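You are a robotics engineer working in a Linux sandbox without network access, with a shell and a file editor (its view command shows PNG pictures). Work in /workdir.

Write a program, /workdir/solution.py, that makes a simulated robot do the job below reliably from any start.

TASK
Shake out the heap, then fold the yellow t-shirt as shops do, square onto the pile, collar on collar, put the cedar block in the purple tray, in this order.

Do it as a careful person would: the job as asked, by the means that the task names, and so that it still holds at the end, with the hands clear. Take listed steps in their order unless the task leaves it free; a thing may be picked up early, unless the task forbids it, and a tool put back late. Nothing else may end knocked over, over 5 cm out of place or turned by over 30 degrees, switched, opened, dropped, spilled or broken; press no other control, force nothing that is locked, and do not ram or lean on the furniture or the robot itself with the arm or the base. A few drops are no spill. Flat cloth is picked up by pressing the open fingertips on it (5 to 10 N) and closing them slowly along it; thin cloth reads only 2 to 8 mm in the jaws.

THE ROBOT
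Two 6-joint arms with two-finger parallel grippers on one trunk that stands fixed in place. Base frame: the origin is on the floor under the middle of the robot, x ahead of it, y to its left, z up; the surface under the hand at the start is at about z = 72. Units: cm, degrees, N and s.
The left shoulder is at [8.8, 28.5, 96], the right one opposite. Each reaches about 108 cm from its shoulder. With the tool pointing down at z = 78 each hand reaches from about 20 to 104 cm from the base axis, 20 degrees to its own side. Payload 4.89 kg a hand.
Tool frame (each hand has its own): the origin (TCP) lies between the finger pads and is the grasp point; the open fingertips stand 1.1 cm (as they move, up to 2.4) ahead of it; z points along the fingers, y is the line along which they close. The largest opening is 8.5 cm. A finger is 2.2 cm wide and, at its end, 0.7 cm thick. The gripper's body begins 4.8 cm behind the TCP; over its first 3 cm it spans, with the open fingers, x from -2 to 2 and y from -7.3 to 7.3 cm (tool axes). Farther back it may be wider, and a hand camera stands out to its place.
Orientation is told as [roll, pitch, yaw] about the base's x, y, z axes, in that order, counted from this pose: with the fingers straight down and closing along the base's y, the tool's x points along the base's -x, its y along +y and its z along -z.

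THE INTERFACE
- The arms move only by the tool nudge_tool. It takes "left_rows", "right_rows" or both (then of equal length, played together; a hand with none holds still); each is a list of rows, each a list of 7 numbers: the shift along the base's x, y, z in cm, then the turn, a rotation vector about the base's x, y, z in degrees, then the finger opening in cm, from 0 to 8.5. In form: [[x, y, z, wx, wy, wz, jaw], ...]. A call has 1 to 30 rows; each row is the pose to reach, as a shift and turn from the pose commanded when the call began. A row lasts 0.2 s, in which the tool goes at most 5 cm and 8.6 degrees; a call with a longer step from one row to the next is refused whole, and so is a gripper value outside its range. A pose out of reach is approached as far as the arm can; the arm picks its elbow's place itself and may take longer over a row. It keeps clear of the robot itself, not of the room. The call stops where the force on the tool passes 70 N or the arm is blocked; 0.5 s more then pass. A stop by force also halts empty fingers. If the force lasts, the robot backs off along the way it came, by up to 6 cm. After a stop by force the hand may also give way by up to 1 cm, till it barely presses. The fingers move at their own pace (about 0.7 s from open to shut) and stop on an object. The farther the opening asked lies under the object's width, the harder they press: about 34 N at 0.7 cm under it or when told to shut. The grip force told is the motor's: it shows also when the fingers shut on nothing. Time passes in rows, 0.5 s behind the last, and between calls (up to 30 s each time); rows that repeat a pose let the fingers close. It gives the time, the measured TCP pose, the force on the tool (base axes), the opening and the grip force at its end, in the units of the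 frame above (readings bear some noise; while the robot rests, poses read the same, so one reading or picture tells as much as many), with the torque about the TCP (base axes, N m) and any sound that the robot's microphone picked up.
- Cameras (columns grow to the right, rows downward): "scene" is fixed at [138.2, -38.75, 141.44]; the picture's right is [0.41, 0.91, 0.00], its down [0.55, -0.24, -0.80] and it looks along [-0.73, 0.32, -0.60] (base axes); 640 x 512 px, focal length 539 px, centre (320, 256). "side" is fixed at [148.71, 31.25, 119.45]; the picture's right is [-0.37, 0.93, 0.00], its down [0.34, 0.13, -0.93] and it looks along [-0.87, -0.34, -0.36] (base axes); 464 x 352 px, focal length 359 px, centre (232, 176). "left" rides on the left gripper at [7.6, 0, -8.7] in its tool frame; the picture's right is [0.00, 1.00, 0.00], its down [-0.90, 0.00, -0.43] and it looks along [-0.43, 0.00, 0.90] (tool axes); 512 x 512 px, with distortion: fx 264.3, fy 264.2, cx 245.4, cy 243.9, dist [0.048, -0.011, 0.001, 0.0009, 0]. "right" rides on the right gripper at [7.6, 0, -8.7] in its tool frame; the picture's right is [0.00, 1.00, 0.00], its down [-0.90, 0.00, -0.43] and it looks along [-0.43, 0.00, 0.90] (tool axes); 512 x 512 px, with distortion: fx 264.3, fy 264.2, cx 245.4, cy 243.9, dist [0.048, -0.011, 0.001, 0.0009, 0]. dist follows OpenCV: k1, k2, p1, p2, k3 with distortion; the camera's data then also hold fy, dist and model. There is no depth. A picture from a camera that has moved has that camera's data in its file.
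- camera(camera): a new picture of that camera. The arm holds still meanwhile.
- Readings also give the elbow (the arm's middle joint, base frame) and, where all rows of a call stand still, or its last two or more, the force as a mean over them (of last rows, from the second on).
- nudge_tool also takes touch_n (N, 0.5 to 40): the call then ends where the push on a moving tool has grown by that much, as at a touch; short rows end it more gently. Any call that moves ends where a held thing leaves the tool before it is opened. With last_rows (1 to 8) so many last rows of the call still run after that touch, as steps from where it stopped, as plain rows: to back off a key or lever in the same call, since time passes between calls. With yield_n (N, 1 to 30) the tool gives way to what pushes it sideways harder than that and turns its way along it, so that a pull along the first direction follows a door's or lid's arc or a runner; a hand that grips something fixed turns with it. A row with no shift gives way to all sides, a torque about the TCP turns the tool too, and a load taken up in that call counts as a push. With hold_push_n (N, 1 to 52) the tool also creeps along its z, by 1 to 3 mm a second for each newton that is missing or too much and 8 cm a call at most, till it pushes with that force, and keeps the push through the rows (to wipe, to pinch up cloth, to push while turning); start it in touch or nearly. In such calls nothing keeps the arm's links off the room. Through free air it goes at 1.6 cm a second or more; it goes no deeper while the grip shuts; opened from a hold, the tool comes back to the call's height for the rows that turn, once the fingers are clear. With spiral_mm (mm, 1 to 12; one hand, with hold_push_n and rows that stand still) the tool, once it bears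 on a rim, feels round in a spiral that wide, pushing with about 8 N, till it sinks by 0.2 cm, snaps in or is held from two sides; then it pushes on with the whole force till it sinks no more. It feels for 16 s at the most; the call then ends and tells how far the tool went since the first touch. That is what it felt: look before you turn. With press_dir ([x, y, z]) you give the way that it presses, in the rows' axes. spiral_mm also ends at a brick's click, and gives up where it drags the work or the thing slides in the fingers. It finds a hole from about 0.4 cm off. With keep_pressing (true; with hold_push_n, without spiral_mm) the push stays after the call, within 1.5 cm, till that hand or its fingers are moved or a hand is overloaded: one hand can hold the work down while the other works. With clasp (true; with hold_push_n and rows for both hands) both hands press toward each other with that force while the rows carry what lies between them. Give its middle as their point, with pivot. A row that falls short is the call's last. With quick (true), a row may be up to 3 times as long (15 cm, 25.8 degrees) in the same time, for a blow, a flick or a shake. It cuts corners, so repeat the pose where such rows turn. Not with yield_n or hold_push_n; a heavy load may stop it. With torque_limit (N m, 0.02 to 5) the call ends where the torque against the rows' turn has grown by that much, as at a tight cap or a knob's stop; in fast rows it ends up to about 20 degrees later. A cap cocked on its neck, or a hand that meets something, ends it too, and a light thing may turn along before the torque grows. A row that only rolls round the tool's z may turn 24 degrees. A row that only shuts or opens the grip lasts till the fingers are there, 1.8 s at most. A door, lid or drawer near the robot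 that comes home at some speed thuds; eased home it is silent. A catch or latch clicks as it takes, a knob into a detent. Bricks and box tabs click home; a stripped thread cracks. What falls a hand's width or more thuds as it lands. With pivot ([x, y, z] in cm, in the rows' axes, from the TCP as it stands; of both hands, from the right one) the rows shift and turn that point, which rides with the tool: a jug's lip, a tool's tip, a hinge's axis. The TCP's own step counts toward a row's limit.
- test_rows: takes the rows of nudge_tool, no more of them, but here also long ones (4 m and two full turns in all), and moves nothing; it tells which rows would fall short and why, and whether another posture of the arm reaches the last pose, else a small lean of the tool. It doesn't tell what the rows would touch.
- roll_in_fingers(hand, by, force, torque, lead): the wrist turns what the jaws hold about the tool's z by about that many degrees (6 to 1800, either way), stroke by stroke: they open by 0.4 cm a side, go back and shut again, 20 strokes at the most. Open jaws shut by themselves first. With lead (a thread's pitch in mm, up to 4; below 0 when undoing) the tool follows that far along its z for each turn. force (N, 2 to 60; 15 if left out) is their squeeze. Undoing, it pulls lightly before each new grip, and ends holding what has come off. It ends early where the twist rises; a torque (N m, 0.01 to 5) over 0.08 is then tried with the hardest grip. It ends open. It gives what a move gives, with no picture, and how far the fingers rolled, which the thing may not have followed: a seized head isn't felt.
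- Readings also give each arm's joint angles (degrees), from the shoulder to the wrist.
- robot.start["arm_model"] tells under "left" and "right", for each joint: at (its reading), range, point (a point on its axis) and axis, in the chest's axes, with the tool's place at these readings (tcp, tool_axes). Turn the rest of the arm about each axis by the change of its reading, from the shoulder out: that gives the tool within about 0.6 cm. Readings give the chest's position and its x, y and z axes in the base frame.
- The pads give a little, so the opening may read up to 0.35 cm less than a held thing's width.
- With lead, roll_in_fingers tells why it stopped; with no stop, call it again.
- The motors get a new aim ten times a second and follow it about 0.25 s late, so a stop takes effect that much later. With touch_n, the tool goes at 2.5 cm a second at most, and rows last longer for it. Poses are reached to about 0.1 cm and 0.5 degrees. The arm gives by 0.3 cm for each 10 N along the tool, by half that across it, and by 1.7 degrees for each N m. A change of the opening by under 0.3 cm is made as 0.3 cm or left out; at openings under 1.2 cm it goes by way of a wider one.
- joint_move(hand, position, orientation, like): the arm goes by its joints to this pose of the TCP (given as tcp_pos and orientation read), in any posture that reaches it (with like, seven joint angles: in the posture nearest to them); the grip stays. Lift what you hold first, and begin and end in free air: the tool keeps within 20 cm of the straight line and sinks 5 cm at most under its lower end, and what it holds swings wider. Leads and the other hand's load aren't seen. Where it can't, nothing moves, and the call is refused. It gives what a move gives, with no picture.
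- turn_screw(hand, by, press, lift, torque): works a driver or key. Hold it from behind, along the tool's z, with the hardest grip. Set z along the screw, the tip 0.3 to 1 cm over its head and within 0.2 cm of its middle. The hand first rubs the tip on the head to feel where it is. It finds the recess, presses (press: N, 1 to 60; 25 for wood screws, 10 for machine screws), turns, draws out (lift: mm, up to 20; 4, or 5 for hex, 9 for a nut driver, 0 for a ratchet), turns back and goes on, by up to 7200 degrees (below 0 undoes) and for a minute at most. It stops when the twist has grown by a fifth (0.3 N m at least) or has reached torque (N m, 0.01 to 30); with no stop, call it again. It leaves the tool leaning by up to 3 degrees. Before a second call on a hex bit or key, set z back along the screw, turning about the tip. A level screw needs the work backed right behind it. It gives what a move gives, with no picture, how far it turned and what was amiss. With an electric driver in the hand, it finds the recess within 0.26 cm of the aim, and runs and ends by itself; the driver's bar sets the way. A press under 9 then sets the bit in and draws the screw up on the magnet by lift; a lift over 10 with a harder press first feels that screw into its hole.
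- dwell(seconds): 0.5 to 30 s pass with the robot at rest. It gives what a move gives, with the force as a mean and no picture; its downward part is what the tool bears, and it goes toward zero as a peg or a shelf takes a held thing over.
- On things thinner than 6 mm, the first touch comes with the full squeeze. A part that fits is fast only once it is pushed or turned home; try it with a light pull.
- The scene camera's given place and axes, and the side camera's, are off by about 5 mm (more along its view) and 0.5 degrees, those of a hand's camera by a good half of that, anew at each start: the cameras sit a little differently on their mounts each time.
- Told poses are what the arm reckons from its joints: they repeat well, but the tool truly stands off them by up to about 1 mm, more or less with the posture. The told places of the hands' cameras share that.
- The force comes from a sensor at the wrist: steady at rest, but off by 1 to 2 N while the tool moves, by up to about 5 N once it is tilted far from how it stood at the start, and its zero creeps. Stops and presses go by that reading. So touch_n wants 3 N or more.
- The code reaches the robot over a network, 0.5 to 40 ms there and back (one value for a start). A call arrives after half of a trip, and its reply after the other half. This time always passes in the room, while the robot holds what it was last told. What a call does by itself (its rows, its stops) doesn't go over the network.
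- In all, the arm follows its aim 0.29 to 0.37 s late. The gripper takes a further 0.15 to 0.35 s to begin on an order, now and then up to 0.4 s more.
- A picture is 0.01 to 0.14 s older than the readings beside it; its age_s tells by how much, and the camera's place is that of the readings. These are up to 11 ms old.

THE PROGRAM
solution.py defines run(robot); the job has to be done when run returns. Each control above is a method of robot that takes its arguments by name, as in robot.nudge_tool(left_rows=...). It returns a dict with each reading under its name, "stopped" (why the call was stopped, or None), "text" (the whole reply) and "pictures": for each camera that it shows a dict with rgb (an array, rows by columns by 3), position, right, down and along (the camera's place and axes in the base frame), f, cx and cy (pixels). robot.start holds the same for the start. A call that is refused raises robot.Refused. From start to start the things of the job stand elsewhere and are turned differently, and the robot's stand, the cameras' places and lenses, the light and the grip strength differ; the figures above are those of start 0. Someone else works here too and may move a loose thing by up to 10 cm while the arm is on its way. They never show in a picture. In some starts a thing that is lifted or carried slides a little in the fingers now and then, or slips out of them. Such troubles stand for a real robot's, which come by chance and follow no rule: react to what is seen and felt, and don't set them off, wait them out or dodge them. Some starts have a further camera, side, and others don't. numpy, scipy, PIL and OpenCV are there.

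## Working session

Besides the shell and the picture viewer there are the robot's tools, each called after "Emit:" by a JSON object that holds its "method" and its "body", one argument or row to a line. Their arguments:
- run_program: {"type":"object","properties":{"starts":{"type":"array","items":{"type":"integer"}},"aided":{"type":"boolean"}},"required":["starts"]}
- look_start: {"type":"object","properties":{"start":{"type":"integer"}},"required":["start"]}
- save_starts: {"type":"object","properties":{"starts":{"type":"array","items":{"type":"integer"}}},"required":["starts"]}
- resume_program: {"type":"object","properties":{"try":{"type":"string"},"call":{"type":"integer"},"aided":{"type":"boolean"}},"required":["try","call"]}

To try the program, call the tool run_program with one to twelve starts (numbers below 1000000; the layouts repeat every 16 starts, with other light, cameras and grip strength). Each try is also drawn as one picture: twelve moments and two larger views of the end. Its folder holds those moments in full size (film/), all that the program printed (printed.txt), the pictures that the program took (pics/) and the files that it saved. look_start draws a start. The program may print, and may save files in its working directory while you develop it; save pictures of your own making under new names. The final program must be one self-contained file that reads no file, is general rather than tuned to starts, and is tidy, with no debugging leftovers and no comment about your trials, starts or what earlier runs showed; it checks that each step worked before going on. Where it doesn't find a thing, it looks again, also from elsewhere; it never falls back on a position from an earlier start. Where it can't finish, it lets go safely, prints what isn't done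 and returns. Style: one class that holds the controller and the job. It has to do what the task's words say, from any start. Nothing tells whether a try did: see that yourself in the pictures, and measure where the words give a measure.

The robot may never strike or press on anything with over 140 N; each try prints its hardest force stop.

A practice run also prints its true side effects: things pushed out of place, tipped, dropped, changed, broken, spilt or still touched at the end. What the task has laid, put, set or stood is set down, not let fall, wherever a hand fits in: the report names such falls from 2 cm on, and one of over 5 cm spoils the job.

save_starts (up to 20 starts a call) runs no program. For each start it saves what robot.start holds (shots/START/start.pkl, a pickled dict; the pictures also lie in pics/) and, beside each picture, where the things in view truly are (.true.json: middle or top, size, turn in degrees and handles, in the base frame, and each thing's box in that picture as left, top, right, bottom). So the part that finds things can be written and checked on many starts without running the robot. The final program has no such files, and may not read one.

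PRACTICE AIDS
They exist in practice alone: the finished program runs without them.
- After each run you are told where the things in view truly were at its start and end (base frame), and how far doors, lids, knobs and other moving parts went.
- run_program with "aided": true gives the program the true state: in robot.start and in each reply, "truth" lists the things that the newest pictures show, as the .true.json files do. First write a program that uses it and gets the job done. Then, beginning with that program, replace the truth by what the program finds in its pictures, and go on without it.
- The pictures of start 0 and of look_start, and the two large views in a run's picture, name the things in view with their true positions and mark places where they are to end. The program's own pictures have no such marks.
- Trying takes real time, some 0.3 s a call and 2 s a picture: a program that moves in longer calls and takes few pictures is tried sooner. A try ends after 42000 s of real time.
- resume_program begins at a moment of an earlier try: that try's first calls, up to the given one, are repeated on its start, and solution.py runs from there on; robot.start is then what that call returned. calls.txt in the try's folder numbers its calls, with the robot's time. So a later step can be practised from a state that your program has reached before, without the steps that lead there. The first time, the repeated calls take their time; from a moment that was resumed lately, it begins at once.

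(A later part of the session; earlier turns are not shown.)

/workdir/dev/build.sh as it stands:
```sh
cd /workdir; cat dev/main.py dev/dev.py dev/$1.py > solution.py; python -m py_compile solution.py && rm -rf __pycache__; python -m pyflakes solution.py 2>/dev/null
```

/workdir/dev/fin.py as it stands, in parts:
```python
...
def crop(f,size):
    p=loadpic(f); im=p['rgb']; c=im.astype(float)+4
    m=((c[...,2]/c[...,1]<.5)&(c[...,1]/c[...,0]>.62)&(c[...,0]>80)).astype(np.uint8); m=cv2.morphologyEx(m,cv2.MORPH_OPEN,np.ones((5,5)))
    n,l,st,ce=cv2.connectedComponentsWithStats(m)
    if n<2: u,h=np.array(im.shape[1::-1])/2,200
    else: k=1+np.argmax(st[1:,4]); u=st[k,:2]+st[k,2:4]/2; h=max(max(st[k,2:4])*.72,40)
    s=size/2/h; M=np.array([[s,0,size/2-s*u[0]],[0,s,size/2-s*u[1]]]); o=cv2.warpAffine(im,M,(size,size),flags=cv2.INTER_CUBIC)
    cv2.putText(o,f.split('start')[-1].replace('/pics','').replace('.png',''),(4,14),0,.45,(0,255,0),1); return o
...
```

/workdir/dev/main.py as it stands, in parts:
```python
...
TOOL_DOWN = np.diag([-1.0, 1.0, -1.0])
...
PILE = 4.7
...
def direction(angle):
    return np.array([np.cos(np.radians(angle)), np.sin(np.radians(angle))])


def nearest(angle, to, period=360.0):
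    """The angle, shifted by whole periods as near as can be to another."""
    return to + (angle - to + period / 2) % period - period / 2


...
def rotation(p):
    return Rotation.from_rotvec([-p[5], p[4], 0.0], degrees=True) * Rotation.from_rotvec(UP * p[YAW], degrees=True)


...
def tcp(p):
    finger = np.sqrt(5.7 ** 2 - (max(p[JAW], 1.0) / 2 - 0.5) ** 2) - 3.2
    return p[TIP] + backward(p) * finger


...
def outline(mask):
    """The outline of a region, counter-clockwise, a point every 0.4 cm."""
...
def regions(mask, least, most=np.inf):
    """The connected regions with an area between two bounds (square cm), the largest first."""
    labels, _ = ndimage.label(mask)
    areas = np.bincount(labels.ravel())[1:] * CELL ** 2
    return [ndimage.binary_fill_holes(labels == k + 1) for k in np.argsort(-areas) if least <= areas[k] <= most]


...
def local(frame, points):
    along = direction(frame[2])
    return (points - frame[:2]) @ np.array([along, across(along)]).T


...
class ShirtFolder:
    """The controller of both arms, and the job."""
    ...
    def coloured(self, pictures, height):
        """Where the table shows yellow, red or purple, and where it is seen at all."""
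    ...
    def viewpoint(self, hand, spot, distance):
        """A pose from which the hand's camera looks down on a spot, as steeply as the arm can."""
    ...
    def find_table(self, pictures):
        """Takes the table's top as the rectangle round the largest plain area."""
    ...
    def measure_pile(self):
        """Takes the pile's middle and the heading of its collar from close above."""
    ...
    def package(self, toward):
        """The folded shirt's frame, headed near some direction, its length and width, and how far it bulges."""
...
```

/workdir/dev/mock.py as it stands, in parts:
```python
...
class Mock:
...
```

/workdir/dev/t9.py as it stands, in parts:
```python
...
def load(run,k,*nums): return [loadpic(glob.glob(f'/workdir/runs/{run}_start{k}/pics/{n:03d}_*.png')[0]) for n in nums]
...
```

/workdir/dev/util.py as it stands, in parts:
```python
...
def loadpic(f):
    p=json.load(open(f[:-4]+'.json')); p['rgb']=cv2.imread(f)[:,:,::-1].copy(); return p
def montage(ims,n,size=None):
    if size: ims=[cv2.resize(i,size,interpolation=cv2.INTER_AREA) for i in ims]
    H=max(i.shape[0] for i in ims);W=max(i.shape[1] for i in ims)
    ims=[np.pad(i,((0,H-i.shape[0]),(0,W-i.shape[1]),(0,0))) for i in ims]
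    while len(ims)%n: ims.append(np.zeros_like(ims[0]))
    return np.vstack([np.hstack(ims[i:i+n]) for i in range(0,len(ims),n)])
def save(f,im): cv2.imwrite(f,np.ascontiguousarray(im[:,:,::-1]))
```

Emit:
{"method": "run_program", "body": {
  "starts": [608,609,610,611,612,613,614,617,618,619,621,623]
}}

```text
start 608: the program ran to its end; ended at 278 s after 136 calls; force stops 0; side effects: none; picture: runs/030_start608/film.png
truly, at the start (base frame, cm): yellow t-shirt middle [60.6, 37.8, 75.2], its own corners (two of the hem, then the upper outer ends) [[57.6, 45.2, 72.1], [60.7, 38.6, 72.1], [52.8, 30.0, 72.1], [66.1, 45.5, 72.1]], the middle of its top edge [61.1, 29.1, 72.5], 20% lying open; cedar block middle [82.2, 29.1, 73.1], turned 70.0 degrees; purple tray top [84.3, -40.0, 72.6], turned 90.0 degrees; folded red t-shirt middle [67.2, -40.5, 75.7], turned 91.0 degrees; yellow cleaning cloth middle [17.7, 67.7, 88.1], its own corners [[28.1, 75.7, 88.2], [8.4, 76.3, 88.1], [7.7, 60.4, 88.1], [27.3, 59.8, 88.1]], 100% lying open; folded blue t-shirt middle [67.7, -39.9, 73.6], turned 89.0 degrees; order board middle [71.5, -40.0, 73.5], turned 90.0 degrees
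truly, at the end (base frame, cm): yellow t-shirt middle [68.9, -40.2, 78.3], its own corners (two of the hem, then the upper outer ends) [[60.8, -45.8, 77.2], [63.4, -36.0, 78.8], [64.8, -35.9, 77.8], [64.5, -44.5, 78.7]], the middle of its top edge [58.0, -39.9, 77.7], 26% lying open; cedar block middle [84.3, -39.8, 73.7], turned 90.0 degrees; purple tray top [84.3, -40.0, 72.6], turned 90.0 degrees; folded red t-shirt middle [67.2, -40.5, 75.7], turned 91.0 degrees; yellow cleaning cloth middle [17.7, 67.7, 88.1], its own corners [[28.1, 75.7, 88.2], [8.4, 76.3, 88.1], [7.7, 60.4, 88.1], [27.3, 59.8, 88.1]], 100% lying open; folded blue t-shirt middle [67.7, -39.9, 73.6], turned 89.0 degrees; order board middle [71.5, -40.0, 73.5], turned 90.0 degrees
Setback: an arm was held up: stopped in row 13 (right hand): the held thing left the tool; the commanded pose is now the measured one

start 609: the program ran to its end; ended at 254 s after 117 calls; force stops 0; side effects: none; picture: runs/030_start609/film.png
truly, at the start (base frame, cm): yellow t-shirt middle [75.8, -32.1, 75.2], its own corners (two of the hem, then the upper outer ends) [[75.9, -40.0, 72.1], [75.4, -32.7, 72.1], [85.8, -27.5, 72.1], [67.9, -37.3, 72.1]], the middle of its top edge [78.4, -23.8, 72.5], 21% lying open; cedar block middle [48.8, -17.4, 73.1], turned -55.0 degrees; purple tray top [46.0, 50.2, 72.6], turned -89.0 degrees; folded red t-shirt middle [63.1, 50.9, 75.7], turned -88.0 degrees; folded blue t-shirt middle [62.6, 50.3, 73.6], turned -91.0 degrees; order board middle [58.8, 50.4, 73.5], turned -89.0 degrees
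truly, at the end (base frame, cm): yellow t-shirt middle [62.6, 50.5, 78.2], its own corners (two of the hem, then the upper outer ends) [[69.1, 54.9, 78.4], [71.0, 46.3, 77.2], [67.3, 48.0, 78.1], [65.4, 54.9, 78.1]], the middle of its top edge [74.3, 50.7, 76.8], 27% lying open; cedar block middle [46.0, 50.0, 73.7], turned -89.0 degrees; purple tray top [46.0, 50.2, 72.6], turned -89.0 degrees; folded red t-shirt middle [63.1, 50.9, 75.7], turned -88.0 degrees; order board middle [58.8, 50.4, 73.5], turned -89.0 degrees; folded blue t-shirt middle [62.6, 50.3, 73.6], turned -91.0 degrees

start 610: the program ran to its end; ended at 283 s after 139 calls; force stops 0; side effects: none; picture: runs/030_start610/film.png
truly, at the start (base frame, cm): yellow t-shirt middle [68.1, 33.0, 75.2], its own corners (two of the hem, then the upper outer ends) [[68.7, 40.9, 72.1], [68.5, 33.6, 72.1], [57.6, 29.5, 72.1], [76.4, 37.4, 72.1]], the middle of its top edge [64.6, 25.0, 72.5], 21% lying open; cedar block middle [92.2, 31.0, 73.1], turned 110.0 degrees; purple tray top [94.3, -40.0, 72.6], turned 90.0 degrees; folded red t-shirt middle [77.2, -40.5, 75.7], turned 91.0 degrees; folded blue t-shirt middle [77.7, -39.9, 73.6], turned 89.0 degrees; yellow cleaning cloth middle [27.7, 67.8, 88.1], its own corners [[38.1, 75.7, 88.2], [18.4, 76.3, 88.1], [17.6, 60.5, 88.1], [37.3, 59.8, 88.1]], 100% lying open; order board middle [81.5, -40.0, 73.5], turned 90.0 degrees
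truly, at the end (base frame, cm): yellow t-shirt middle [79.2, -40.7, 78.1], its own corners (two of the hem, then the upper outer ends) [[71.3, -46.7, 77.7], [70.7, -37.1, 77.6], [74.7, -35.2, 78.6], [73.9, -44.8, 78.0]], the middle of its top edge [68.9, -40.2, 77.2], 26% lying open; cedar block middle [94.3, -40.0, 73.7], turned 89.0 degrees; purple tray top [94.3, -40.0, 72.6], turned 90.0 degrees; yellow cleaning cloth middle [27.7, 67.8, 88.1], its own corners [[38.1, 75.7, 88.2], [18.4, 76.3, 88.1], [17.6, 60.5, 88.1], [37.3, 59.8, 88.1]], 100% lying open
Setback: an arm was held up: stopped in row 8 (right hand): the held thing left the tool; the commanded pose is now the measured one

start 611: the program ran to its end; ended at 215 s after 99 calls; force stops 0; side effects: none; picture: runs/030_start611/film.png
truly, at the start (base frame, cm): yellow t-shirt middle [64.2, -18.2, 75.2], its own corners (two of the hem, then the upper outer ends) [[62.5, -25.9, 72.1], [63.7, -18.7, 72.1], [75.0, -16.1, 72.1], [55.3, -21.4, 72.1]], the middle of its top edge [68.7, -10.7, 72.5], 21% lying open; cedar block middle [37.6, -9.8, 73.1], turned -61.0 degrees; purple tray top [37.6, 60.1, 72.6], turned -90.0 degrees; folded red t-shirt middle [54.7, 60.6, 75.7], turned -89.0 degrees; folded blue t-shirt middle [54.1, 60.0, 73.6], turned -91.0 degrees; order board middle [50.4, 60.1, 73.5], turned -90.0 degrees
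truly, at the end (base frame, cm): yellow t-shirt middle [53.1, 59.5, 78.2], its own corners (two of the hem, then the upper outer ends) [[60.2, 64.3, 78.4], [59.6, 53.8, 77.5], [56.1, 55.4, 79.2], [56.0, 65.0, 78.7]], the middle of its top edge [65.3, 59.9, 77.0], 28% lying open; cedar block middle [37.3, 59.7, 73.7], turned -90.0 degrees; purple tray top [37.6, 60.1, 72.6], turned -90.0 degrees; folded red t-shirt middle [54.7, 60.6, 75.7], turned -89.0 degrees; order board middle [50.4, 60.1, 73.5], turned -90.0 degrees; folded blue t-shirt middle [54.1, 60.0, 73.6], turned -91.0 degrees

start 612: the program ran to its end; ended at 246 s after 114 calls; force stops 0; side effects: none; picture: runs/030_start612/film.png
truly, at the start (base frame, cm): yellow t-shirt middle [71.4, -30.2, 75.2], its own corners (two of the hem, then the upper outer ends) [[70.9, -38.1, 72.1], [71.0, -30.8, 72.1], [81.8, -26.5, 72.1], [63.1, -34.8, 72.1]], the middle of its top edge [74.7, -22.1, 72.5], 21% lying open; cedar block middle [45.3, -25.9, 73.1], turned -71.0 degrees; purple tray top [40.8, 45.6, 72.6], turned -90.0 degrees
truly, at the end (base frame, cm): yellow t-shirt middle [57.0, 45.7, 78.2], its own corners (two of the hem, then the upper outer ends) [[64.9, 50.3, 77.2], [65.1, 42.0, 77.6], [61.6, 41.7, 78.4], [62.5, 50.2, 78.3]], the middle of its top edge [68.8, 46.3, 76.9], 27% lying open; cedar block middle [40.9, 45.8, 73.7], turned -90.0 degrees; purple tray top [40.8, 45.6, 72.6], turned -90.0 degrees; folded red t-shirt middle [57.9, 46.2, 75.7], turned -89.0 degrees; order board middle [53.6, 45.6, 73.5], turned -90.0 degrees; folded blue t-shirt middle [57.3, 45.5, 73.6], turned -91.0 degrees

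start 613: the program ran to its end; ended at 1370 s after 587 calls; force stops 0; side effects: none; picture: runs/030_start613/film.png
truly, at the start (base frame, cm): yellow t-shirt middle [68.9, 38.9, 75.2], its own corners (two of the hem, then the upper outer ends) [[67.5, 46.7, 72.1], [69.1, 39.6, 72.1], [59.6, 32.9, 72.1], [75.9, 45.2, 72.1]], the middle of its top edge [67.5, 30.3, 72.5], 21% lying open; cedar block middle [88.9, 32.3, 73.1], turned 97.0 degrees; purple tray top [94.3, -35.0, 72.6], turned 90.0 degrees
truly, at the end (base frame, cm): yellow t-shirt middle [79.2, -34.8, 78.2], its own corners (two of the hem, then the upper outer ends) [[70.8, -41.2, 77.2], [70.8, -30.8, 78.3], [72.5, -35.4, 79.5], [77.4, -40.3, 78.8]], the middle of its top edge [69.8, -35.0, 77.0], 26% lying open; cedar block middle [95.2, -34.9, 73.7], turned 90.0 degrees; purple tray top [94.3, -35.0, 72.6], turned 90.0 degrees; yellow cleaning cloth middle [27.7, 72.7, 88.1], its own corners [[38.1, 80.7, 88.2], [18.4, 81.3, 88.1], [17.7, 65.4, 88.1], [37.3, 64.8, 88.1]], 100% lying open
Setback: the shirt does not lie square on the pile
Setback: the shirt would not lie flat
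Setback: the shirt does not lie square on the pile

start 614: the program ran to its end; ended at 315 s after 157 calls; force stops 1, the hardest at 70 N; side effects: none; picture: runs/030_start614/film.png
truly, at the start (base frame, cm): yellow t-shirt middle [71.9, 33.7, 75.2], its own corners (two of the hem, then the upper outer ends) [[71.4, 41.7, 72.1], [72.3, 34.4, 72.1], [62.1, 28.7, 72.1], [79.6, 39.3, 72.1]], the middle of its top edge [69.7, 25.3, 72.5], 20% lying open; cedar block middle [92.7, 31.5, 73.1], turned 62.0 degrees; purple tray top [94.3, -40.0, 72.6], turned 90.0 degrees; folded red t-shirt middle [77.2, -40.5, 75.7], turned 91.0 degrees; folded blue t-shirt middle [77.7, -39.9, 73.6], turned 89.0 degrees; yellow cleaning cloth middle [27.7, 67.8, 88.1], its own corners [[38.1, 75.7, 88.2], [18.4, 76.3, 88.1], [17.6, 60.5, 88.1], [37.3, 59.8, 88.1]], 100% lying open; order board middle [81.5, -40.0, 73.5], turned 90.0 degrees
truly, at the end (base frame, cm): yellow t-shirt middle [78.0, -40.6, 78.2], its own corners (two of the hem, then the upper outer ends) [[69.9, -47.5, 77.9], [70.9, -37.9, 77.5], [72.9, -35.2, 78.8], [74.4, -45.1, 78.4]], the middle of its top edge [66.3, -39.8, 76.9], 27% lying open; cedar block middle [94.7, -40.5, 73.7], turned 90.0 degrees; purple tray top [94.3, -40.0, 72.6], turned 90.0 degrees; yellow cleaning cloth middle [27.7, 67.8, 88.1], its own corners [[38.1, 75.7, 88.2], [18.4, 76.3, 88.1], [17.6, 60.5, 88.1], [37.3, 59.8, 88.1]], 100% lying open
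Setback: an arm was held up: stopped in row 6 (left hand): the force on the tool passed its limit at 70 N (the readings are from after the stop); the commanded pose is now the measured one

start 617: the program ran to its end; ended at 245 s after 114 calls; force stops 0; side effects: none; picture: runs/030_start617/film.png
truly, at the start (base frame, cm): yellow t-shirt middle [71.4, 32.4, 75.2], its own corners (two of the hem, then the upper outer ends) [[72.7, 40.3, 72.1], [71.9, 33.0, 72.1], [60.8, 29.6, 72.1], [80.1, 36.2, 72.1]], the middle of its top edge [67.5, 24.7, 72.5], 21% lying open; cedar block middle [95.6, 30.4, 73.1], turned 71.0 degrees; purple tray top [98.0, -40.4, 72.6], turned 89.0 degrees; yellow cleaning cloth middle [32.7, 67.7, 88.1], its own corners [[43.1, 75.7, 88.2], [23.4, 76.3, 88.1], [22.7, 60.4, 88.1], [42.3, 59.8, 88.1]], 100% lying open; folded red t-shirt middle [80.8, -40.5, 75.7], turned 90.0 degrees; folded blue t-shirt middle [81.4, -39.9, 73.6], turned 87.0 degrees
truly, at the end (base frame, cm): yellow t-shirt middle [80.9, -40.3, 78.3], its own corners (two of the hem, then the upper outer ends) [[74.3, -46.4, 77.7], [74.1, -36.3, 77.2], [77.8, -34.3, 79.3], [76.0, -43.3, 77.1]], the middle of its top edge [69.9, -40.3, 76.9], 28% lying open; cedar block middle [98.4, -40.6, 73.7], turned 90.0 degrees; purple tray top [98.0, -40.4, 72.6], turned 89.0 degrees; yellow cleaning cloth middle [32.7, 67.7, 88.1], its own corners [[43.1, 75.7, 88.2], [23.4, 76.3, 88.1], [22.7, 60.4, 88.1], [42.3, 59.8, 88.1]], 100% lying open; detergent pod middle [32.5, 81.0, 89.3], turned 87.0 degrees

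start 618: the program ran to its end; ended at 250 s after 119 calls; force stops 0; side effects: none; picture: runs/030_start618/film.png
truly, at the start (base frame, cm): yellow t-shirt middle [88.7, -39.6, 75.2], its own corners (two of the hem, then the upper outer ends) [[88.7, -47.5, 72.1], [88.3, -40.2, 72.1], [98.8, -35.1, 72.1], [80.7, -44.7, 72.1]], the middle of its top edge [91.4, -31.3, 72.5], 20% lying open; cedar block middle [66.0, -33.0, 73.1], turned -115.0 degrees; purple tray top [60.7, 35.0, 72.6], turned -90.0 degrees
truly, at the end (base frame, cm): yellow t-shirt middle [76.7, 35.4, 78.3], its own corners (two of the hem, then the upper outer ends) [[85.1, 40.6, 77.4], [85.1, 32.8, 77.5], [81.8, 30.9, 78.8], [79.4, 39.4, 78.3]], the middle of its top edge [88.3, 35.8, 76.9], 28% lying open; cedar block middle [60.7, 35.3, 73.7], turned -90.0 degrees; purple tray top [60.7, 35.0, 72.6], turned -90.0 degrees; order board middle [73.5, 35.0, 73.5], turned -90.0 degrees

start 619: the program ran to its end; ended at 249 s after 119 calls; force stops 0; side effects: none; picture: runs/030_start619/film.png
truly, at the start (base frame, cm): yellow t-shirt middle [89.3, -43.6, 75.2], its own corners (two of the hem, then the upper outer ends) [[88.3, -51.5, 72.1], [88.9, -44.2, 72.1], [99.9, -40.6, 72.1], [80.8, -47.6, 72.1]], the middle of its top edge [93.1, -35.8, 72.5], 21% lying open; cedar block middle [61.0, -32.3, 73.1], turned -100.0 degrees; purple tray top [60.9, 35.3, 72.6], turned -91.0 degrees; order board middle [73.7, 35.2, 73.5], turned -91.0 degrees; folded red t-shirt middle [78.0, 35.6, 75.7], turned -89.0 degrees; folded blue t-shirt middle [77.4, 35.0, 73.6], turned -92.0 degrees
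truly, at the end (base frame, cm): yellow t-shirt middle [77.1, 35.5, 78.1], its own corners (two of the hem, then the upper outer ends) [[85.0, 39.9, 77.5], [85.6, 31.7, 77.9], [82.0, 29.2, 78.2], [81.7, 37.8, 78.0]], the middle of its top edge [88.0, 36.0, 77.4], 27% lying open; cedar block middle [60.9, 35.4, 73.7], turned -90.0 degrees; purple tray top [60.9, 35.3, 72.6], turned -91.0 degrees; order board middle [73.7, 35.2, 73.5], turned -91.0 degrees

start 621: the program ran to its end; ended at 263 s after 118 calls; force stops 0; side effects: none; picture: runs/030_start621/film.png
truly, at the start (base frame, cm): yellow t-shirt middle [71.3, -22.1, 75.2], its own corners (two of the hem, then the upper outer ends) [[69.6, -29.8, 72.1], [70.8, -22.6, 72.1], [82.1, -20.0, 72.1], [62.4, -25.3, 72.1]], the middle of its top edge [75.8, -14.6, 72.5], 21% lying open; cedar block middle [41.9, -13.6, 73.1], turned -97.0 degrees; purple tray top [40.7, 55.0, 72.6], turned -90.0 degrees; folded red t-shirt middle [57.8, 55.5, 75.7], turned -89.0 degrees
truly, at the end (base frame, cm): yellow t-shirt middle [56.7, 55.9, 78.0], its own corners (two of the hem, then the upper outer ends) [[65.4, 61.3, 78.1], [66.5, 51.7, 77.3], [58.8, 56.9, 78.0], [57.6, 61.4, 77.9]], the middle of its top edge [68.4, 56.5, 76.9], 29% lying open; cedar block middle [41.6, 55.3, 73.7], turned -89.0 degrees; purple tray top [40.7, 55.0, 72.6], turned -90.0 degrees; folded red t-shirt middle [57.8, 55.5, 75.7], turned -89.0 degrees; order board middle [53.5, 55.0, 73.5], turned -90.0 degrees; folded blue t-shirt middle [57.3, 54.9, 73.6], turned -91.0 degrees

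start 623: the program ran to its end; ended at 261 s after 120 calls; force stops 0; side effects: none; picture: runs/030_start623/film.png
truly, at the start (base frame, cm): yellow t-shirt middle [89.4, -45.4, 75.2], its own corners (two of the hem, then the upper outer ends) [[88.7, -53.3, 72.1], [89.0, -46.0, 72.1], [99.9, -41.9, 72.1], [81.0, -49.7, 72.1]], the middle of its top edge [92.9, -37.4, 72.5], 20% lying open; cedar block middle [61.0, -34.5, 73.1], turned -105.0 degrees; purple tray top [61.0, 35.3, 72.6], turned -89.0 degrees; order board middle [73.8, 35.4, 73.5], turned -89.0 degrees; folded red t-shirt middle [78.1, 36.0, 75.7], turned -88.0 degrees; folded blue t-shirt middle [77.5, 35.3, 73.6], turned -91.0 degrees
truly, at the end (base frame, cm): yellow t-shirt middle [76.9, 36.3, 78.2], its own corners (two of the hem, then the upper outer ends) [[85.2, 42.8, 77.5], [82.5, 30.8, 77.7], [81.8, 28.0, 76.8], [81.2, 36.1, 78.2]], the middle of its top edge [89.0, 37.6, 76.9], 29% lying open; cedar block middle [60.9, 34.8, 73.7], turned -90.0 degrees; purple tray top [61.0, 35.3, 72.6], turned -89.0 degrees; order board middle [73.8, 35.4, 73.5], turned -89.0 degrees
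```

```bash
cd /workdir; python dev/judge.py 030
```

```text
  608 ( 0) looks 1 off [-1.1 -0.3] yaw   3.3 size [ 0.4 -0. ] hollow 0.12 worst edge 1.4 sticks out 1.1
  609 ( 1) looks 1 off [ 0.2 -0.5] yaw   0.3 size [-0.4 -0.1] hollow 0.08 worst edge 0.5 sticks out 0.8
  610 ( 2) looks 1 off [-1.6  0.7] yaw  -0.0 size [-0.5  0.2] hollow 0.07 worst edge 1.9 sticks out 0.6
  611 ( 3) looks 1 off [-0.5 -1.5] yaw   0.1 size [0.5 0.4] hollow 0.09 worst edge 1.7 sticks out 0.7
  612 ( 4) looks 1 off [-0.3 -0.3] yaw   2.6 size [-0.2 -0.6] hollow 0.06 worst edge 0.4 sticks out 0.5
  613 ( 5) looks 3 off [-2.1 -1.2] yaw   1.7 size [-1.7  0.6] hollow 0.08 worst edge 2.9 sticks out 0.9
  614 ( 6) looks 1 off [0.5 0.9] yaw   1.0 size [1.1 0.5] hollow 0.13 worst edge 1.2 sticks out 1.4
  617 ( 9) looks 1 off [0.7 0.1] yaw   2.2 size [0.7 0.7] hollow 0.10 worst edge 1.2 sticks out 0.8
  618 (10) looks 1 off [-0.3  0.3] yaw   1.0 size [-0.2 -0.5] hollow 0.08 worst edge 0.4 sticks out 0.6
  619 (11) looks 1 off [-0.1  0.5] yaw   2.9 size [-0.4  0.4] hollow 0.08 worst edge 0.8 sticks out 0.6
  621 (13) looks 1 off [0.1 0.4] yaw   3.1 size [-0.4  0.9] hollow 0.08 worst edge 1.2 sticks out 0.5
  623 (15) looks 1 off [0.3 0.2] yaw   2.2 size [0.3 1.3] hollow 0.10 worst edge 0.7 sticks out 0.8
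```

View /workdir/dev/o.png

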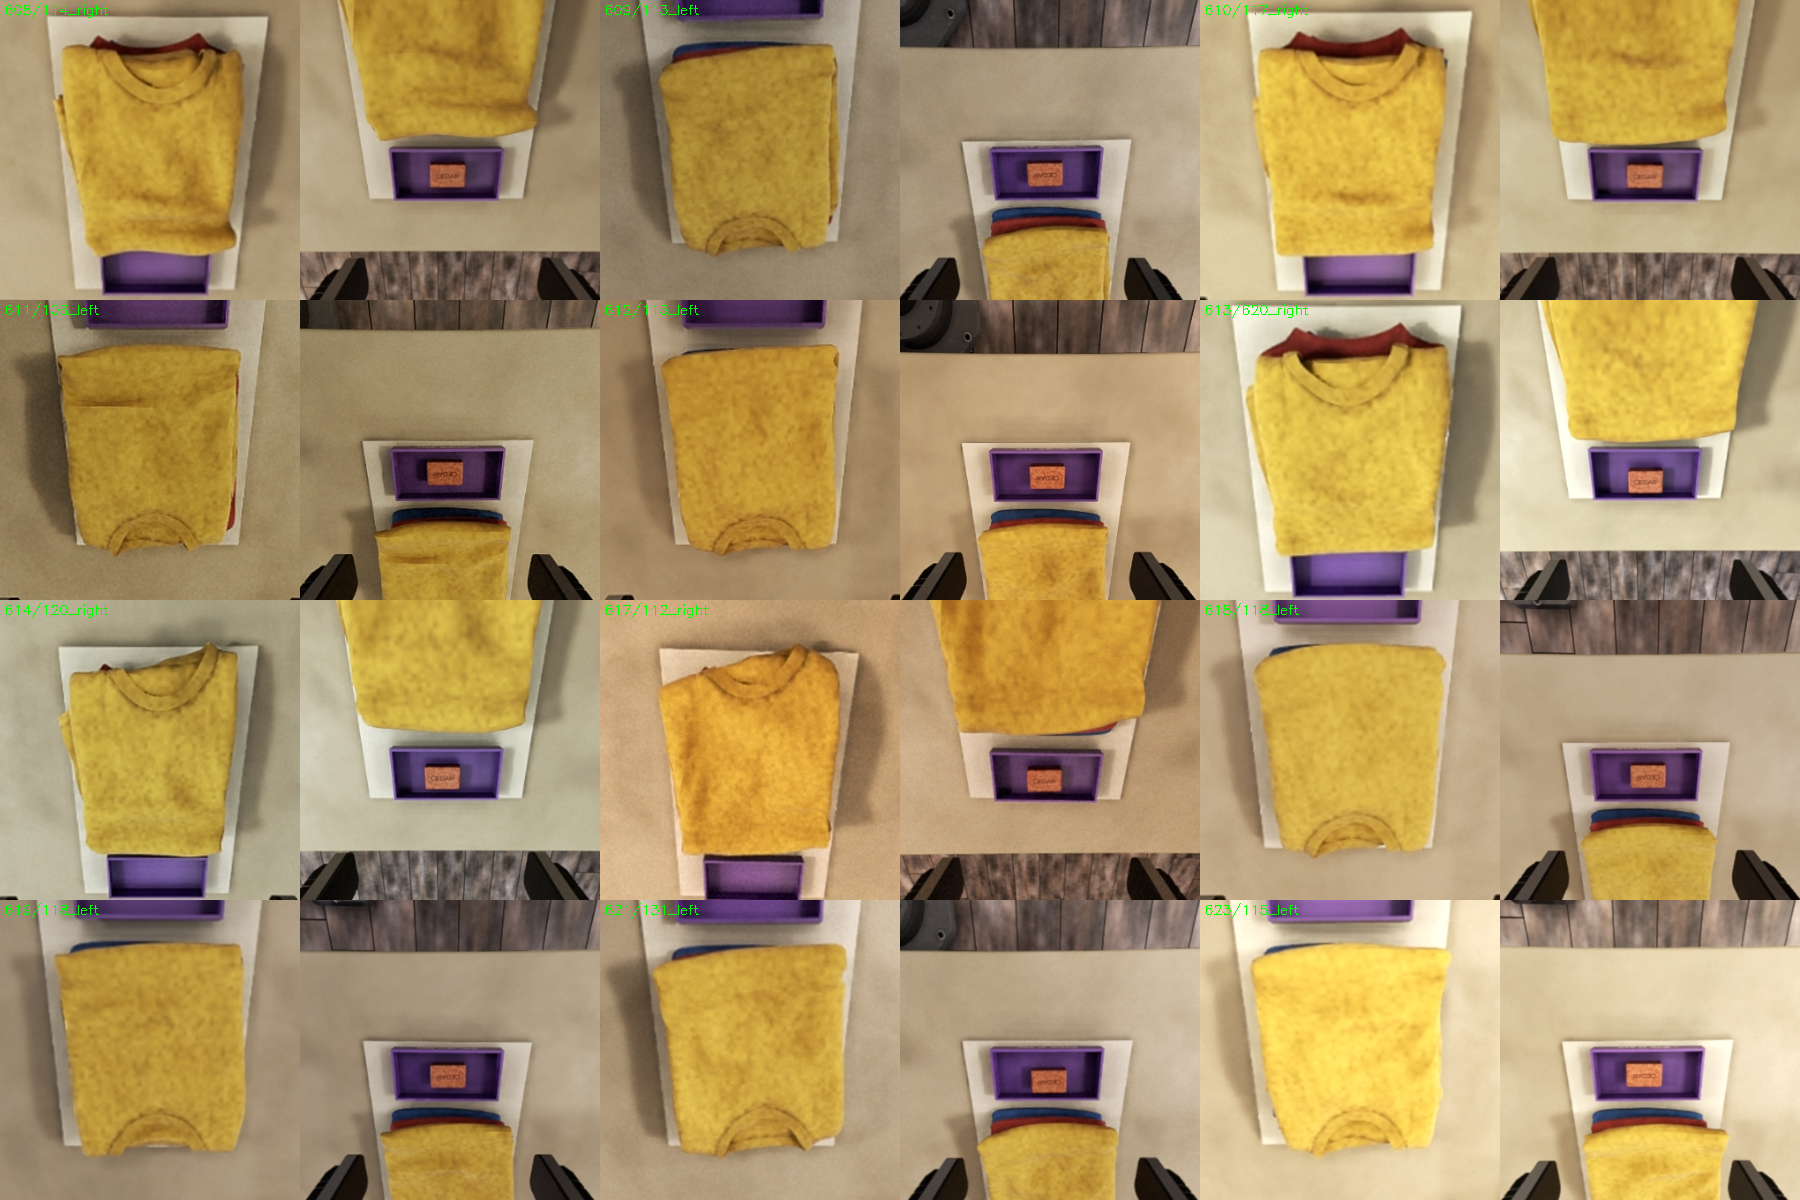

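```bash
cd /workdir; ls runs/030_start614; tail -50 runs/030_start614/calls.txt | cut -c1-220; echo; grep -n -i "stop\|force" runs/030_start614/calls.txt | head
```

```text
calls.txt
film
film.png
pics
printed.txt
solution.py
108 229.7 s nudge_tool
109 229.7 s camera
110 233.6 s nudge_tool
111 233.6 s camera
112 236.8 s nudge_tool
113 236.8 s camera
114 236.8 s camera
115 238.3 s nudge_tool
116 238.3 s camera
117 238.3 s camera
118 241.4 s nudge_tool
119 241.4 s camera
120 245.3 s nudge_tool
121 245.3 s camera
122 248.0 s nudge_tool
123 250.9 s nudge_tool
124 252.8 s nudge_tool
125 256.1 s nudge_tool
126 257.6 s nudge_tool
127 259.7 s nudge_tool
128 260.8 s nudge_tool
129 264.1 s nudge_tool
130 264.1 s camera
131 268.0 s nudge_tool
132 268.0 s camera
133 271.5 s nudge_tool
134 275.3 s nudge_tool
135 277.9 s nudge_tool
136 282.4 s nudge_tool
137 283.4 s nudge_tool
138 285.7 s nudge_tool
139 286.8 s nudge_tool
140 288.7 s nudge_tool
141 289.8 s nudge_tool
142 292.1 s nudge_tool
143 292.1 s camera
144 293.8 s nudge_tool
145 293.8 s camera
146 295.6 s nudge_tool
147 298.5 s nudge_tool
148 300.4 s nudge_tool
149 302.9 s nudge_tool
150 305.4 s nudge_tool
151 307.3 s nudge_tool
152 308.4 s nudge_tool
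153 310.3 s nudge_tool
154 310.3 s camera
155 311.5 s nudge_tool
156 311.5 s camera
157 314.6 s nudge_tool
```

View /workdir/runs/030_start614/film.png

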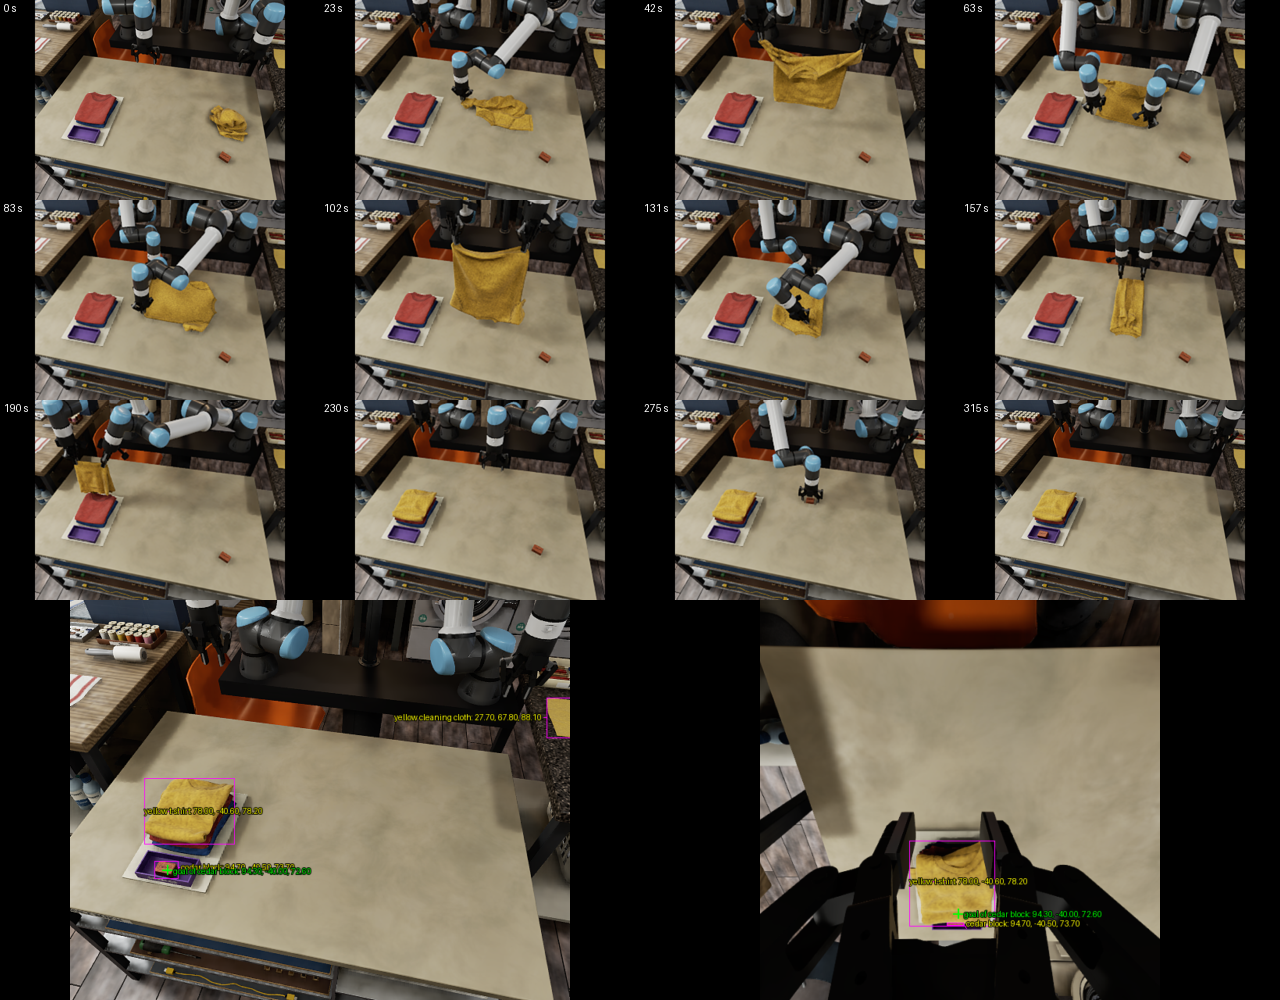

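```bash
cd /workdir; sed -n 92,109p runs/030_start614/calls.txt; ls runs/030_start614/pics | tail -22; cat dev/r6.py; cat dev/br6.sh; echo; cat dev/r7.py; python - <<'EOF'
import json,glob
for f in sorted(glob.glob('runs/030_start614/pics/1[2-4]*.json')): print(f, json.load(open(f))['position'])
EOF
```

```text
92 198.2 s nudge_tool
93 203.3 s nudge_tool
94 203.4 s camera
95 205.1 s nudge_tool
96 205.1 s camera
97 208.2 s nudge_tool
98 208.2 s camera
99 210.2 s nudge_tool
100 213.1 s nudge_tool
101 214.9 s nudge_tool
102 216.5 s nudge_tool
103 217.5 s nudge_tool
104 219.6 s nudge_tool
105 222.9 s nudge_tool
106 225.8 s nudge_tool
107 225.8 s camera
108 229.7 s nudge_tool
109 229.7 s camera
142_right.json
142_right.png
144_left.json
144_left.png
145_right.json
145_right.png
147_right.json
147_right.png
150_left.json
150_left.png
160_right.json
160_right.png
162_left.json
162_left.png
175_right.json
175_right.png
177_right.json
177_right.png
187_right.json
187_right.png
189_right.json
189_right.png
def run(robot):
    import traceback, os
    b = ShirtFolder(robot)
    try:
        b.survey(); b.measure_pile(); b.see_shirt(GRID[b.shirt].mean(0), 1.5)
        b.__dict__.update(PAR); b.note('PAR', PAR); b.carry_to_pile(); b.square_up()
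    except Exception: b.note(traceback.format_exc())
    b.note('END')
cd /workdir; sh dev/build.sh r6; echo "PAR=dict($1)" >> solution.py

def carry1(self):
    frame, size, hollow = self.package(direction(self.pile[2]))
    self.note('package', frame, size, hollow)
    hand = "left" if self.pile[1] > 0 else "right"
    normal = direction(frame[2])
    spot = np.array([self.end_at(frame, 0.0, 1) - self.IN, 0.0])
    grip = self.pinching(hand, placed(frame, spot), normal, 0.7, 5.0)
    length = size[0]
    hang, turn = length / 2 + spot[0], nearest(self.pile[2] - frame[2], 0.0)
    first, last = placed(self.pile, [(length / 2 + self.BEGIN, 0), (-spot[0] + self.END, 0)])
    stops = [(placed(frame, spot - (back, 0.0)), height, 0.0, over)
             for back, height, over in ((2.5, 7.0, 0.2), (10.0, 18.0, 0.4), (13.0, PILE + hang + 3.0, 0.5))]
    stops += [((stops[-1][0] + first) / 2, PILE + hang + 3.0, turn / 2, 0.5), (first, PILE + hang + 2.0, turn, 0.5)]
    stops += [(first + f * (last - first), PILE + 1.6 + (1 - f) * (hang - 3.0), turn, 0.5 + f / 2) for f in np.linspace(0.0, 1.0, 11)]
    way = [self.turned(hand, grip, normal, *stop, self.LEAN) for stop in stops]
    tw = np.array([self.twist(hand, p) for p in [grip[0]] + way])
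    d = min((0, 180, -180), key=lambda t: np.abs(tw + t).max()) * np.eye(7)[YAW]
    grip, way = (grip[0] + d, grip[1]), [p + d for p in way]
    self.travel({OTHER[hand]: self.rest(OTHER[hand])})
    if self.pinch({hand: grip}, 9.0):
        self.move({hand: way[:3]}, step=3.0); self.show('hung'); self.peek()
        self.move({hand: way[3:5]}, step=3.0); self.show('over'); self.peek()
        self.move({hand: way[5:]}, step=2.2); self.show('laid'); self.peek()
    self.release([hand], jaw=2.5)
    return True
def run(robot):
    import traceback, os
    b = ShirtFolder(robot)
    try:
        b.survey(); b.measure_pile(); b.see_shirt(GRID[b.shirt].mean(0), 1.5)
        b.__dict__.update(dict(IN=2.9, BEGIN=-1.0, END=-1.0, LEAN=35), **PAR); b.note('PAR', PAR); carry1(b); b.check_pile()
    except Exception: b.note(traceback.format_exc())
    b.note('END')
runs/030_start614/pics/120_right.json [67.67, -40.87, 117.74]
runs/030_start614/pics/122_right.json [81.82, -40.71, 110.89]
runs/030_start614/pics/124_left.json [82.9, 31.1, 105.9]
runs/030_start614/pics/134_right.json [81.65, -40.24, 110.91]
runs/030_start614/pics/137_left.json [53.01, 0.12, 105.77]
runs/030_start614/pics/139_right.json [85.31, -40.26, 105.77]
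runs/030_start614/pics/141_left.json [40.42, 26.01, 135.77]
runs/030_start614/pics/142_right.json [40.23, -25.92, 135.7]
runs/030_start614/pics/144_left.json [36.51, 26.02, 130.7]
runs/030_start614/pics/145_right.json [36.39, -25.93, 130.63]
runs/030_start614/pics/147_right.json [83.52, -40.9, 110.91]
```

```bash
cd /workdir; cat > dev/t44.py <<'EOF'
import sys; sys.path.insert(0,'/workdir/dev')
from mock import *
from fin import *
PILES={0:(67.2,-40.5,181),2:(77.2,-40.5,181),5:(77.2,-35.5,181),9:(80.9,-40.5,180),1:(63.1,50.9,2),3:(54.7,60.6,1),4:(57.9,46.1,1),10:(77.8,35.5,1),11:(78,35.6,1.5),13:(57.8,55.5,1),15:(78.1,35.9,2)}
for a,c in ((6,2),(7,2),(12,2),(8,5),(14,10)): PILES[a]=PILES[c]
ims=[]
for run in sys.argv[1:]:
  for d in sorted(glob.glob(f'runs/{run}_start*'),key=lambda d:int(d.split('start')[1])):
    k=int(d.split('start')[1]); r=Mock(k%16); b=ShirtFolder(r); T=np.array(PILES[k%16],float)
    fs=[f for f in sorted(glob.glob(d+'/pics/*.png')) if '000_' not in f]
    b.find_table([loadpic(f) for f in fs[:4]]); b.pile=T.copy()
    hand='left' if T[1]>0 else 'right'
    def at(f,dist):
        v=b.viewpoint(hand,T[:2],dist); c=tcp(v)+rotation(v).as_matrix()@TOOL_DOWN@[7.6,0,-8.7]
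        return hand in f and np.linalg.norm(json.load(open(f[:-4]+'.json'))['position']-c)<1.6
    last=None
    for f in fs:
        if at(f,42.): last=f
        if at(f,46.) and last:
            b.look_closely=lambda *a:[loadpic(last)]; b.measure_pile(); last=None
            p=[loadpic(f)]; b.shirt=regions(b.coloured(p,PILE+1.2)['yellow'],120.)[0]
            frame,size,hollow=b.package(direction(b.pile[2])); ring=local(b.pile,outline(b.shirt)); edges=np.array([ring.max(0),-ring.min(0)])-b.size/2
            print('AB'[int(T[1]>0)],run,f'{k:5d} ({k%16:2d}) pile err',local(T,b.pile[:2]),f'{nearest(b.pile[2]-T[2],0):4.1f}',b.size,'off',local(b.pile,frame[:2]),f'yaw {nearest(frame[2]-b.pile[2],0):5.1f} size',size,'collar,fold',edges[:,0])
            if k==613: ims.append(crop(f,300))
if ims: save('dev/o.png',montage(ims,6))
EOF
python dev/t44.py 027 028 029 030 | sort -s -k1,1; cat > dev/r9.py <<'EOF'
def run(robot):
    b = ShirtFolder(robot)
    print(robot.start['text'])
    for c in robot.start['pictures'] or ('left', 'scene'): robot.camera(camera=c)
    robot.camera(camera='left'); robot.camera(camera='scene')
EOF
sh dev/build.sh r9
```

```text
A 027   338 ( 2) pile err [-0.1  0.3]  0.8 [23.1 19.3] off [0.4 0.1] yaw  -1.5 size [23.8 19.3] collar,fold [0.4 0. ]
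A 027   341 ( 5) pile err [0.1 0.2]  1.6 [23. 19.] off [-0.1  0.3] yaw   3.1 size [22.6 20.6] collar,fold [-0.5 -0.4]
A 027   341 ( 5) pile err [-0.   0.4]  1.2 [22.9 19.1] off [0.7 0.1] yaw  -2.1 size [23.5 19.5] collar,fold [ 1.  -0.2]
A 027   343 ( 7) pile err [ 0.3 -0. ]  1.6 [23.  19.1] off [ 0.8 -0.2] yaw  -1.4 size [23.  19.3] collar,fold [ 0.4 -0.7]
A 027   345 ( 9) pile err [-0.4  0.2]  1.5 [22.6 18.9] off [-0.6 -0.6] yaw   1.4 size [20.9 17.4] collar,fold [-1.5 -0.4]
A 027   345 ( 9) pile err [-0.3  0.2]  1.3 [22.7 18.7] off [-1.   0.2] yaw   0.4 size [20.4 19.2] collar,fold [-2.2 -0.2]
A 027   345 ( 9) pile err [-0.3  0.2]  1.3 [22.7 18.7] off [-0.8 -0.7] yaw  -2.5 size [20.3 19.9] collar,fold [-2.1 -0.2]
A 027   361 ( 9) pile err [-0.2  0.1]  0.6 [23.2 19.2] off [-0.7 -0.7] yaw  -3.9 size [22.5 20.2] collar,fold [-0.9  0.7]
A 027   377 ( 9) pile err [0. 0.]  0.9 [22.9 19.2] off [ 1.  -1.2] yaw   0.2 size [24.2 18.8] collar,fold [ 1.5 -0.4]
A 027   393 ( 9) pile err [-0.4 -0.3]  0.9 [23.1 19.1] off [-0.9 -1. ] yaw  -0.1 size [21.9 18.9] collar,fold [-1.4  0.2]
A 028   402 ( 2) pile err [-0.3  0.5]  1.4 [22.7 18.7] off [ 0.2 -0.2] yaw  -3.7 size [22.9 18. ] collar,fold [-0.2  0.1]
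A 028   409 ( 9) pile err [-0.1  0.3]  1.4 [22.7 18.7] off [ 0.9 -0.9] yaw  -3.0 size [24.4 18.3] collar,fold [ 1.4 -0.1]
A 028   421 ( 5) pile err [-0.2  0.6]  1.0 [22.8 18.8] off [ 0.3 -0.2] yaw  -1.8 size [22.8 18.3] collar,fold [ 0.1 -0.1]
A 028   425 ( 9) pile err [0.  0.3]  0.9 [22.9 19.2] off [ 0.4 -1.4] yaw  -2.5 size [24.2 19.1] collar,fold [0.7 0.2]
A 028   441 ( 9) pile err [0.  0.1]  0.6 [22.9 18.9] off [ 0.8 -1.3] yaw  -2.4 size [23.9 18.6] collar,fold [ 1.1 -0.3]
A 028   457 ( 9) pile err [-0.3  0.4]  0.9 [22.9 19.1] off [ 0.3 -0.5] yaw  -2.2 size [24.1 18.7] collar,fold [0.6 0.4]
A 028   473 ( 9) pile err [0.2 0.5]  0.9 [22.7 18.7] off [ 0.1 -0.8] yaw   0.3 size [23.  18.1] collar,fold [0.1 0.1]
A 028   489 ( 9) pile err [-0.4 -0.3]  0.7 [23.2 19.4] off [-0.3 -0.6] yaw   1.4 size [23.3 17.9] collar,fold [-0.2  0.2]
A 028   505 ( 9) pile err [-0.2  0.1]  0.9 [22.4 18.4] off [-0.7 -0.2] yaw   4.4 size [22.5 17.5] collar,fold [-1.   0.2]
A 028   521 ( 9) pile err [0.  0.1]  0.5 [22.9 18.9] off [ 0.7 -0.9] yaw  -0.2 size [24.2 18.5] collar,fold [ 1.3 -0.1]
A 029   423 ( 7) pile err [-0.1  0.1]  1.6 [22.6 18.7] off [ 0.9 -0.4] yaw  -3.8 size [23.  18.6] collar,fold [ 0.6 -0.6]
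A 029   428 (12) pile err [0.  0.5]  0.9 [22.9 18.9] off [ 1.  -0.3] yaw  -4.3 size [23.7 17.9] collar,fold [ 0.9 -0.5]
A 029   434 ( 2) pile err [-0.   0.5]  0.9 [23.2 19.2] off [ 0.6 -0. ] yaw  -3.5 size [24.2 20.2] collar,fold [0.6 0.1]
A 029   537 ( 9) pile err [-0.3  0.2]  0.9 [22.9 18.9] off [-1.2 -0.3] yaw   4.4 size [22.6 17.8] collar,fold [-1.1  1.5]
A 029   553 ( 9) pile err [ 0.  -0.1]  1.1 [22.9 18.9] off [ 0.8 -0.7] yaw  -5.0 size [24.4 18.2] collar,fold [1. 0.]
A 029   569 ( 9) pile err [ 0.  -0.1]  0.7 [22.9 18.9] off [ 1.  -0.4] yaw  -2.3 size [23.1 18.3] collar,fold [ 0.6 -0.8]
A 029   585 ( 9) pile err [0.  0.4]  0.8 [22.9 18.9] off [ 1.1 -0.1] yaw   1.3 size [24.7 18.9] collar,fold [ 2.1 -0.3]
A 030   608 ( 0) pile err [-0.2 -0.2]  1.4 [23.4 19.4] off [-0.9 -0. ] yaw   1.9 size [23.3 18.9] collar,fold [-1.2  0.6]
A 030   610 ( 2) pile err [-0.5  0.1]  1.2 [23.6 19.4] off [-1.1  0.6] yaw  -1.2 size [22.4 19.1] collar,fold [-1.8  0.6]
A 030   613 ( 5) pile err [-0.7 -0.1]  1.4 [22.9 19.2] off [-1.5  0.1] yaw   0.8 size [22.2 18.4] collar,fold [-2.   1.1]
A 030   613 ( 5) pile err [-0.8 -1.4]  1.3 [22.9 19.1] off [-1.3  0.2] yaw   0.5 size [21.2 19.5] collar,fold [-2.2  0.4]
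A 030   614 ( 6) pile err [-0.   0.4]  1.3 [22.9 19.2] off [0.5 0.5] yaw  -0.3 size [24.  19.4] collar,fold [0.9 0.1]
A 030   617 ( 9) pile err [-0.2  0.1]  0.3 [22.9 18.9] off [ 0.9 -0. ] yaw   2.0 size [23.6 19.6] collar,fold [ 1.4 -0.6]
B 027   337 ( 1) pile err [-0.1  0.4]  1.6 [22.7 19.1] off [0.3 0.5] yaw   1.5 size [22.3 19.7] collar,fold [ 0.  -0.6]
B 027   339 ( 3) pile err [-0.2  0.2]  2.3 [22.4 18.7] off [-0.4 -1.4] yaw  -2.6 size [22.  18.8] collar,fold [-0.9  0.2]
B 027   340 ( 4) pile err [-0.3  0.2]  1.2 [22.3 18.9] off [0.1 0.1] yaw  -0.6 size [21.9 18.6] collar,fold [-0.2 -0.2]
B 027   346 (10) pile err [-0.2 -0.3]  1.2 [22.6 18.9] off [-0.5  0.3] yaw   2.2 size [22.  18.8] collar,fold [-0.9  0.1]
B 027   349 (13) pile err [-0.2 -0.1]  1.5 [22.9 19.2] off [-0.5  0.4] yaw   2.1 size [22.5 19.7] collar,fold [-0.7  0.5]
B 028   410 (10) pile err [ 0.2 -0. ]  1.1 [22.4 18.9] off [ 0.6 -0.2] yaw  -1.6 size [22.3 19.2] collar,fold [ 0.7 -0.5]
B 028   419 ( 3) pile err [-0.3  0.2]  1.3 [22.8 19.2] off [-0.8 -0.9] yaw   2.4 size [23.8 20. ] collar,fold [-0.2  1.1]
B 029   429 (13) pile err [-0.1  0. ]  1.1 [22.6 18.9] off [-0.1 -0.2] yaw   0.6 size [22.  18.2] collar,fold [-0.5 -0.2]
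B 029   431 (15) pile err [-0.3  0.1]  1.4 [22.8 19.1] off [ 0.2 -0. ] yaw   2.8 size [23.8 19.8] collar,fold [0.6 0.2]
B 029   435 ( 3) pile err [0.  0.5]  1.9 [22.8 18.8] off [-1.  -1.3] yaw  -1.3 size [23.1 18.7] collar,fold [-1.   1.1]
B 029   451 ( 3) pile err [ 0.1 -0.5]  1.9 [22.6 18.8] off [-0.  -1.5] yaw   0.1 size [22.9 18.6] collar,fold [0.1 0.2]
B 029   467 ( 3) pile err [-0.4 -0.1]  1.5 [22.8 19. ] off [-0.6 -2. ] yaw  -3.9 size [22.2 18.8] collar,fold [-0.7  0.4]
B 030   609 ( 1) pile err [-0.1 -0.2]  1.1 [22.8 19.1] off [ 0.3 -0.2] yaw  -0.8 size [22.5 18.8] collar,fold [-0.  -0.6]
B 030   611 ( 3) pile err [-0.3 -0.3]  1.9 [23.  19.2] off [-0.2 -1.2] yaw  -1.8 size [23.4 19.3] collar,fold [-0.2  0.3]
B 030   612 ( 4) pile err [-0.2  0.1]  1.9 [22.8 19.1] off [-0.1 -0.4] yaw   0.7 size [22.7 18.3] collar,fold [-0.2  0. ]
B 030   618 (10) pile err [-0.3  0.2]  1.4 [22.8 19.1] off [-0.   0.1] yaw  -0.3 size [22.7 18.4] collar,fold [-0.2 -0. ]
B 030   619 (11) pile err [-0.2  0.1]  0.4 [22.8 19. ] off [0.1 0.3] yaw   2.5 size [22.5 19.3] collar,fold [-0.2 -0.3]
B 030   621 (13) pile err [-0.1  0.2]  1.7 [22.8 19.2] off [0.2 0.2] yaw   1.4 size [22.5 19.8] collar,fold [-0.  -0.3]
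B 030   623 (15) pile err [ 0.1 -0.3]  0.3 [23.1 19.3] off [0.2 0.5] yaw   1.9 size [23.2 20.2] collar,fold [ 0.3 -0.2]
```

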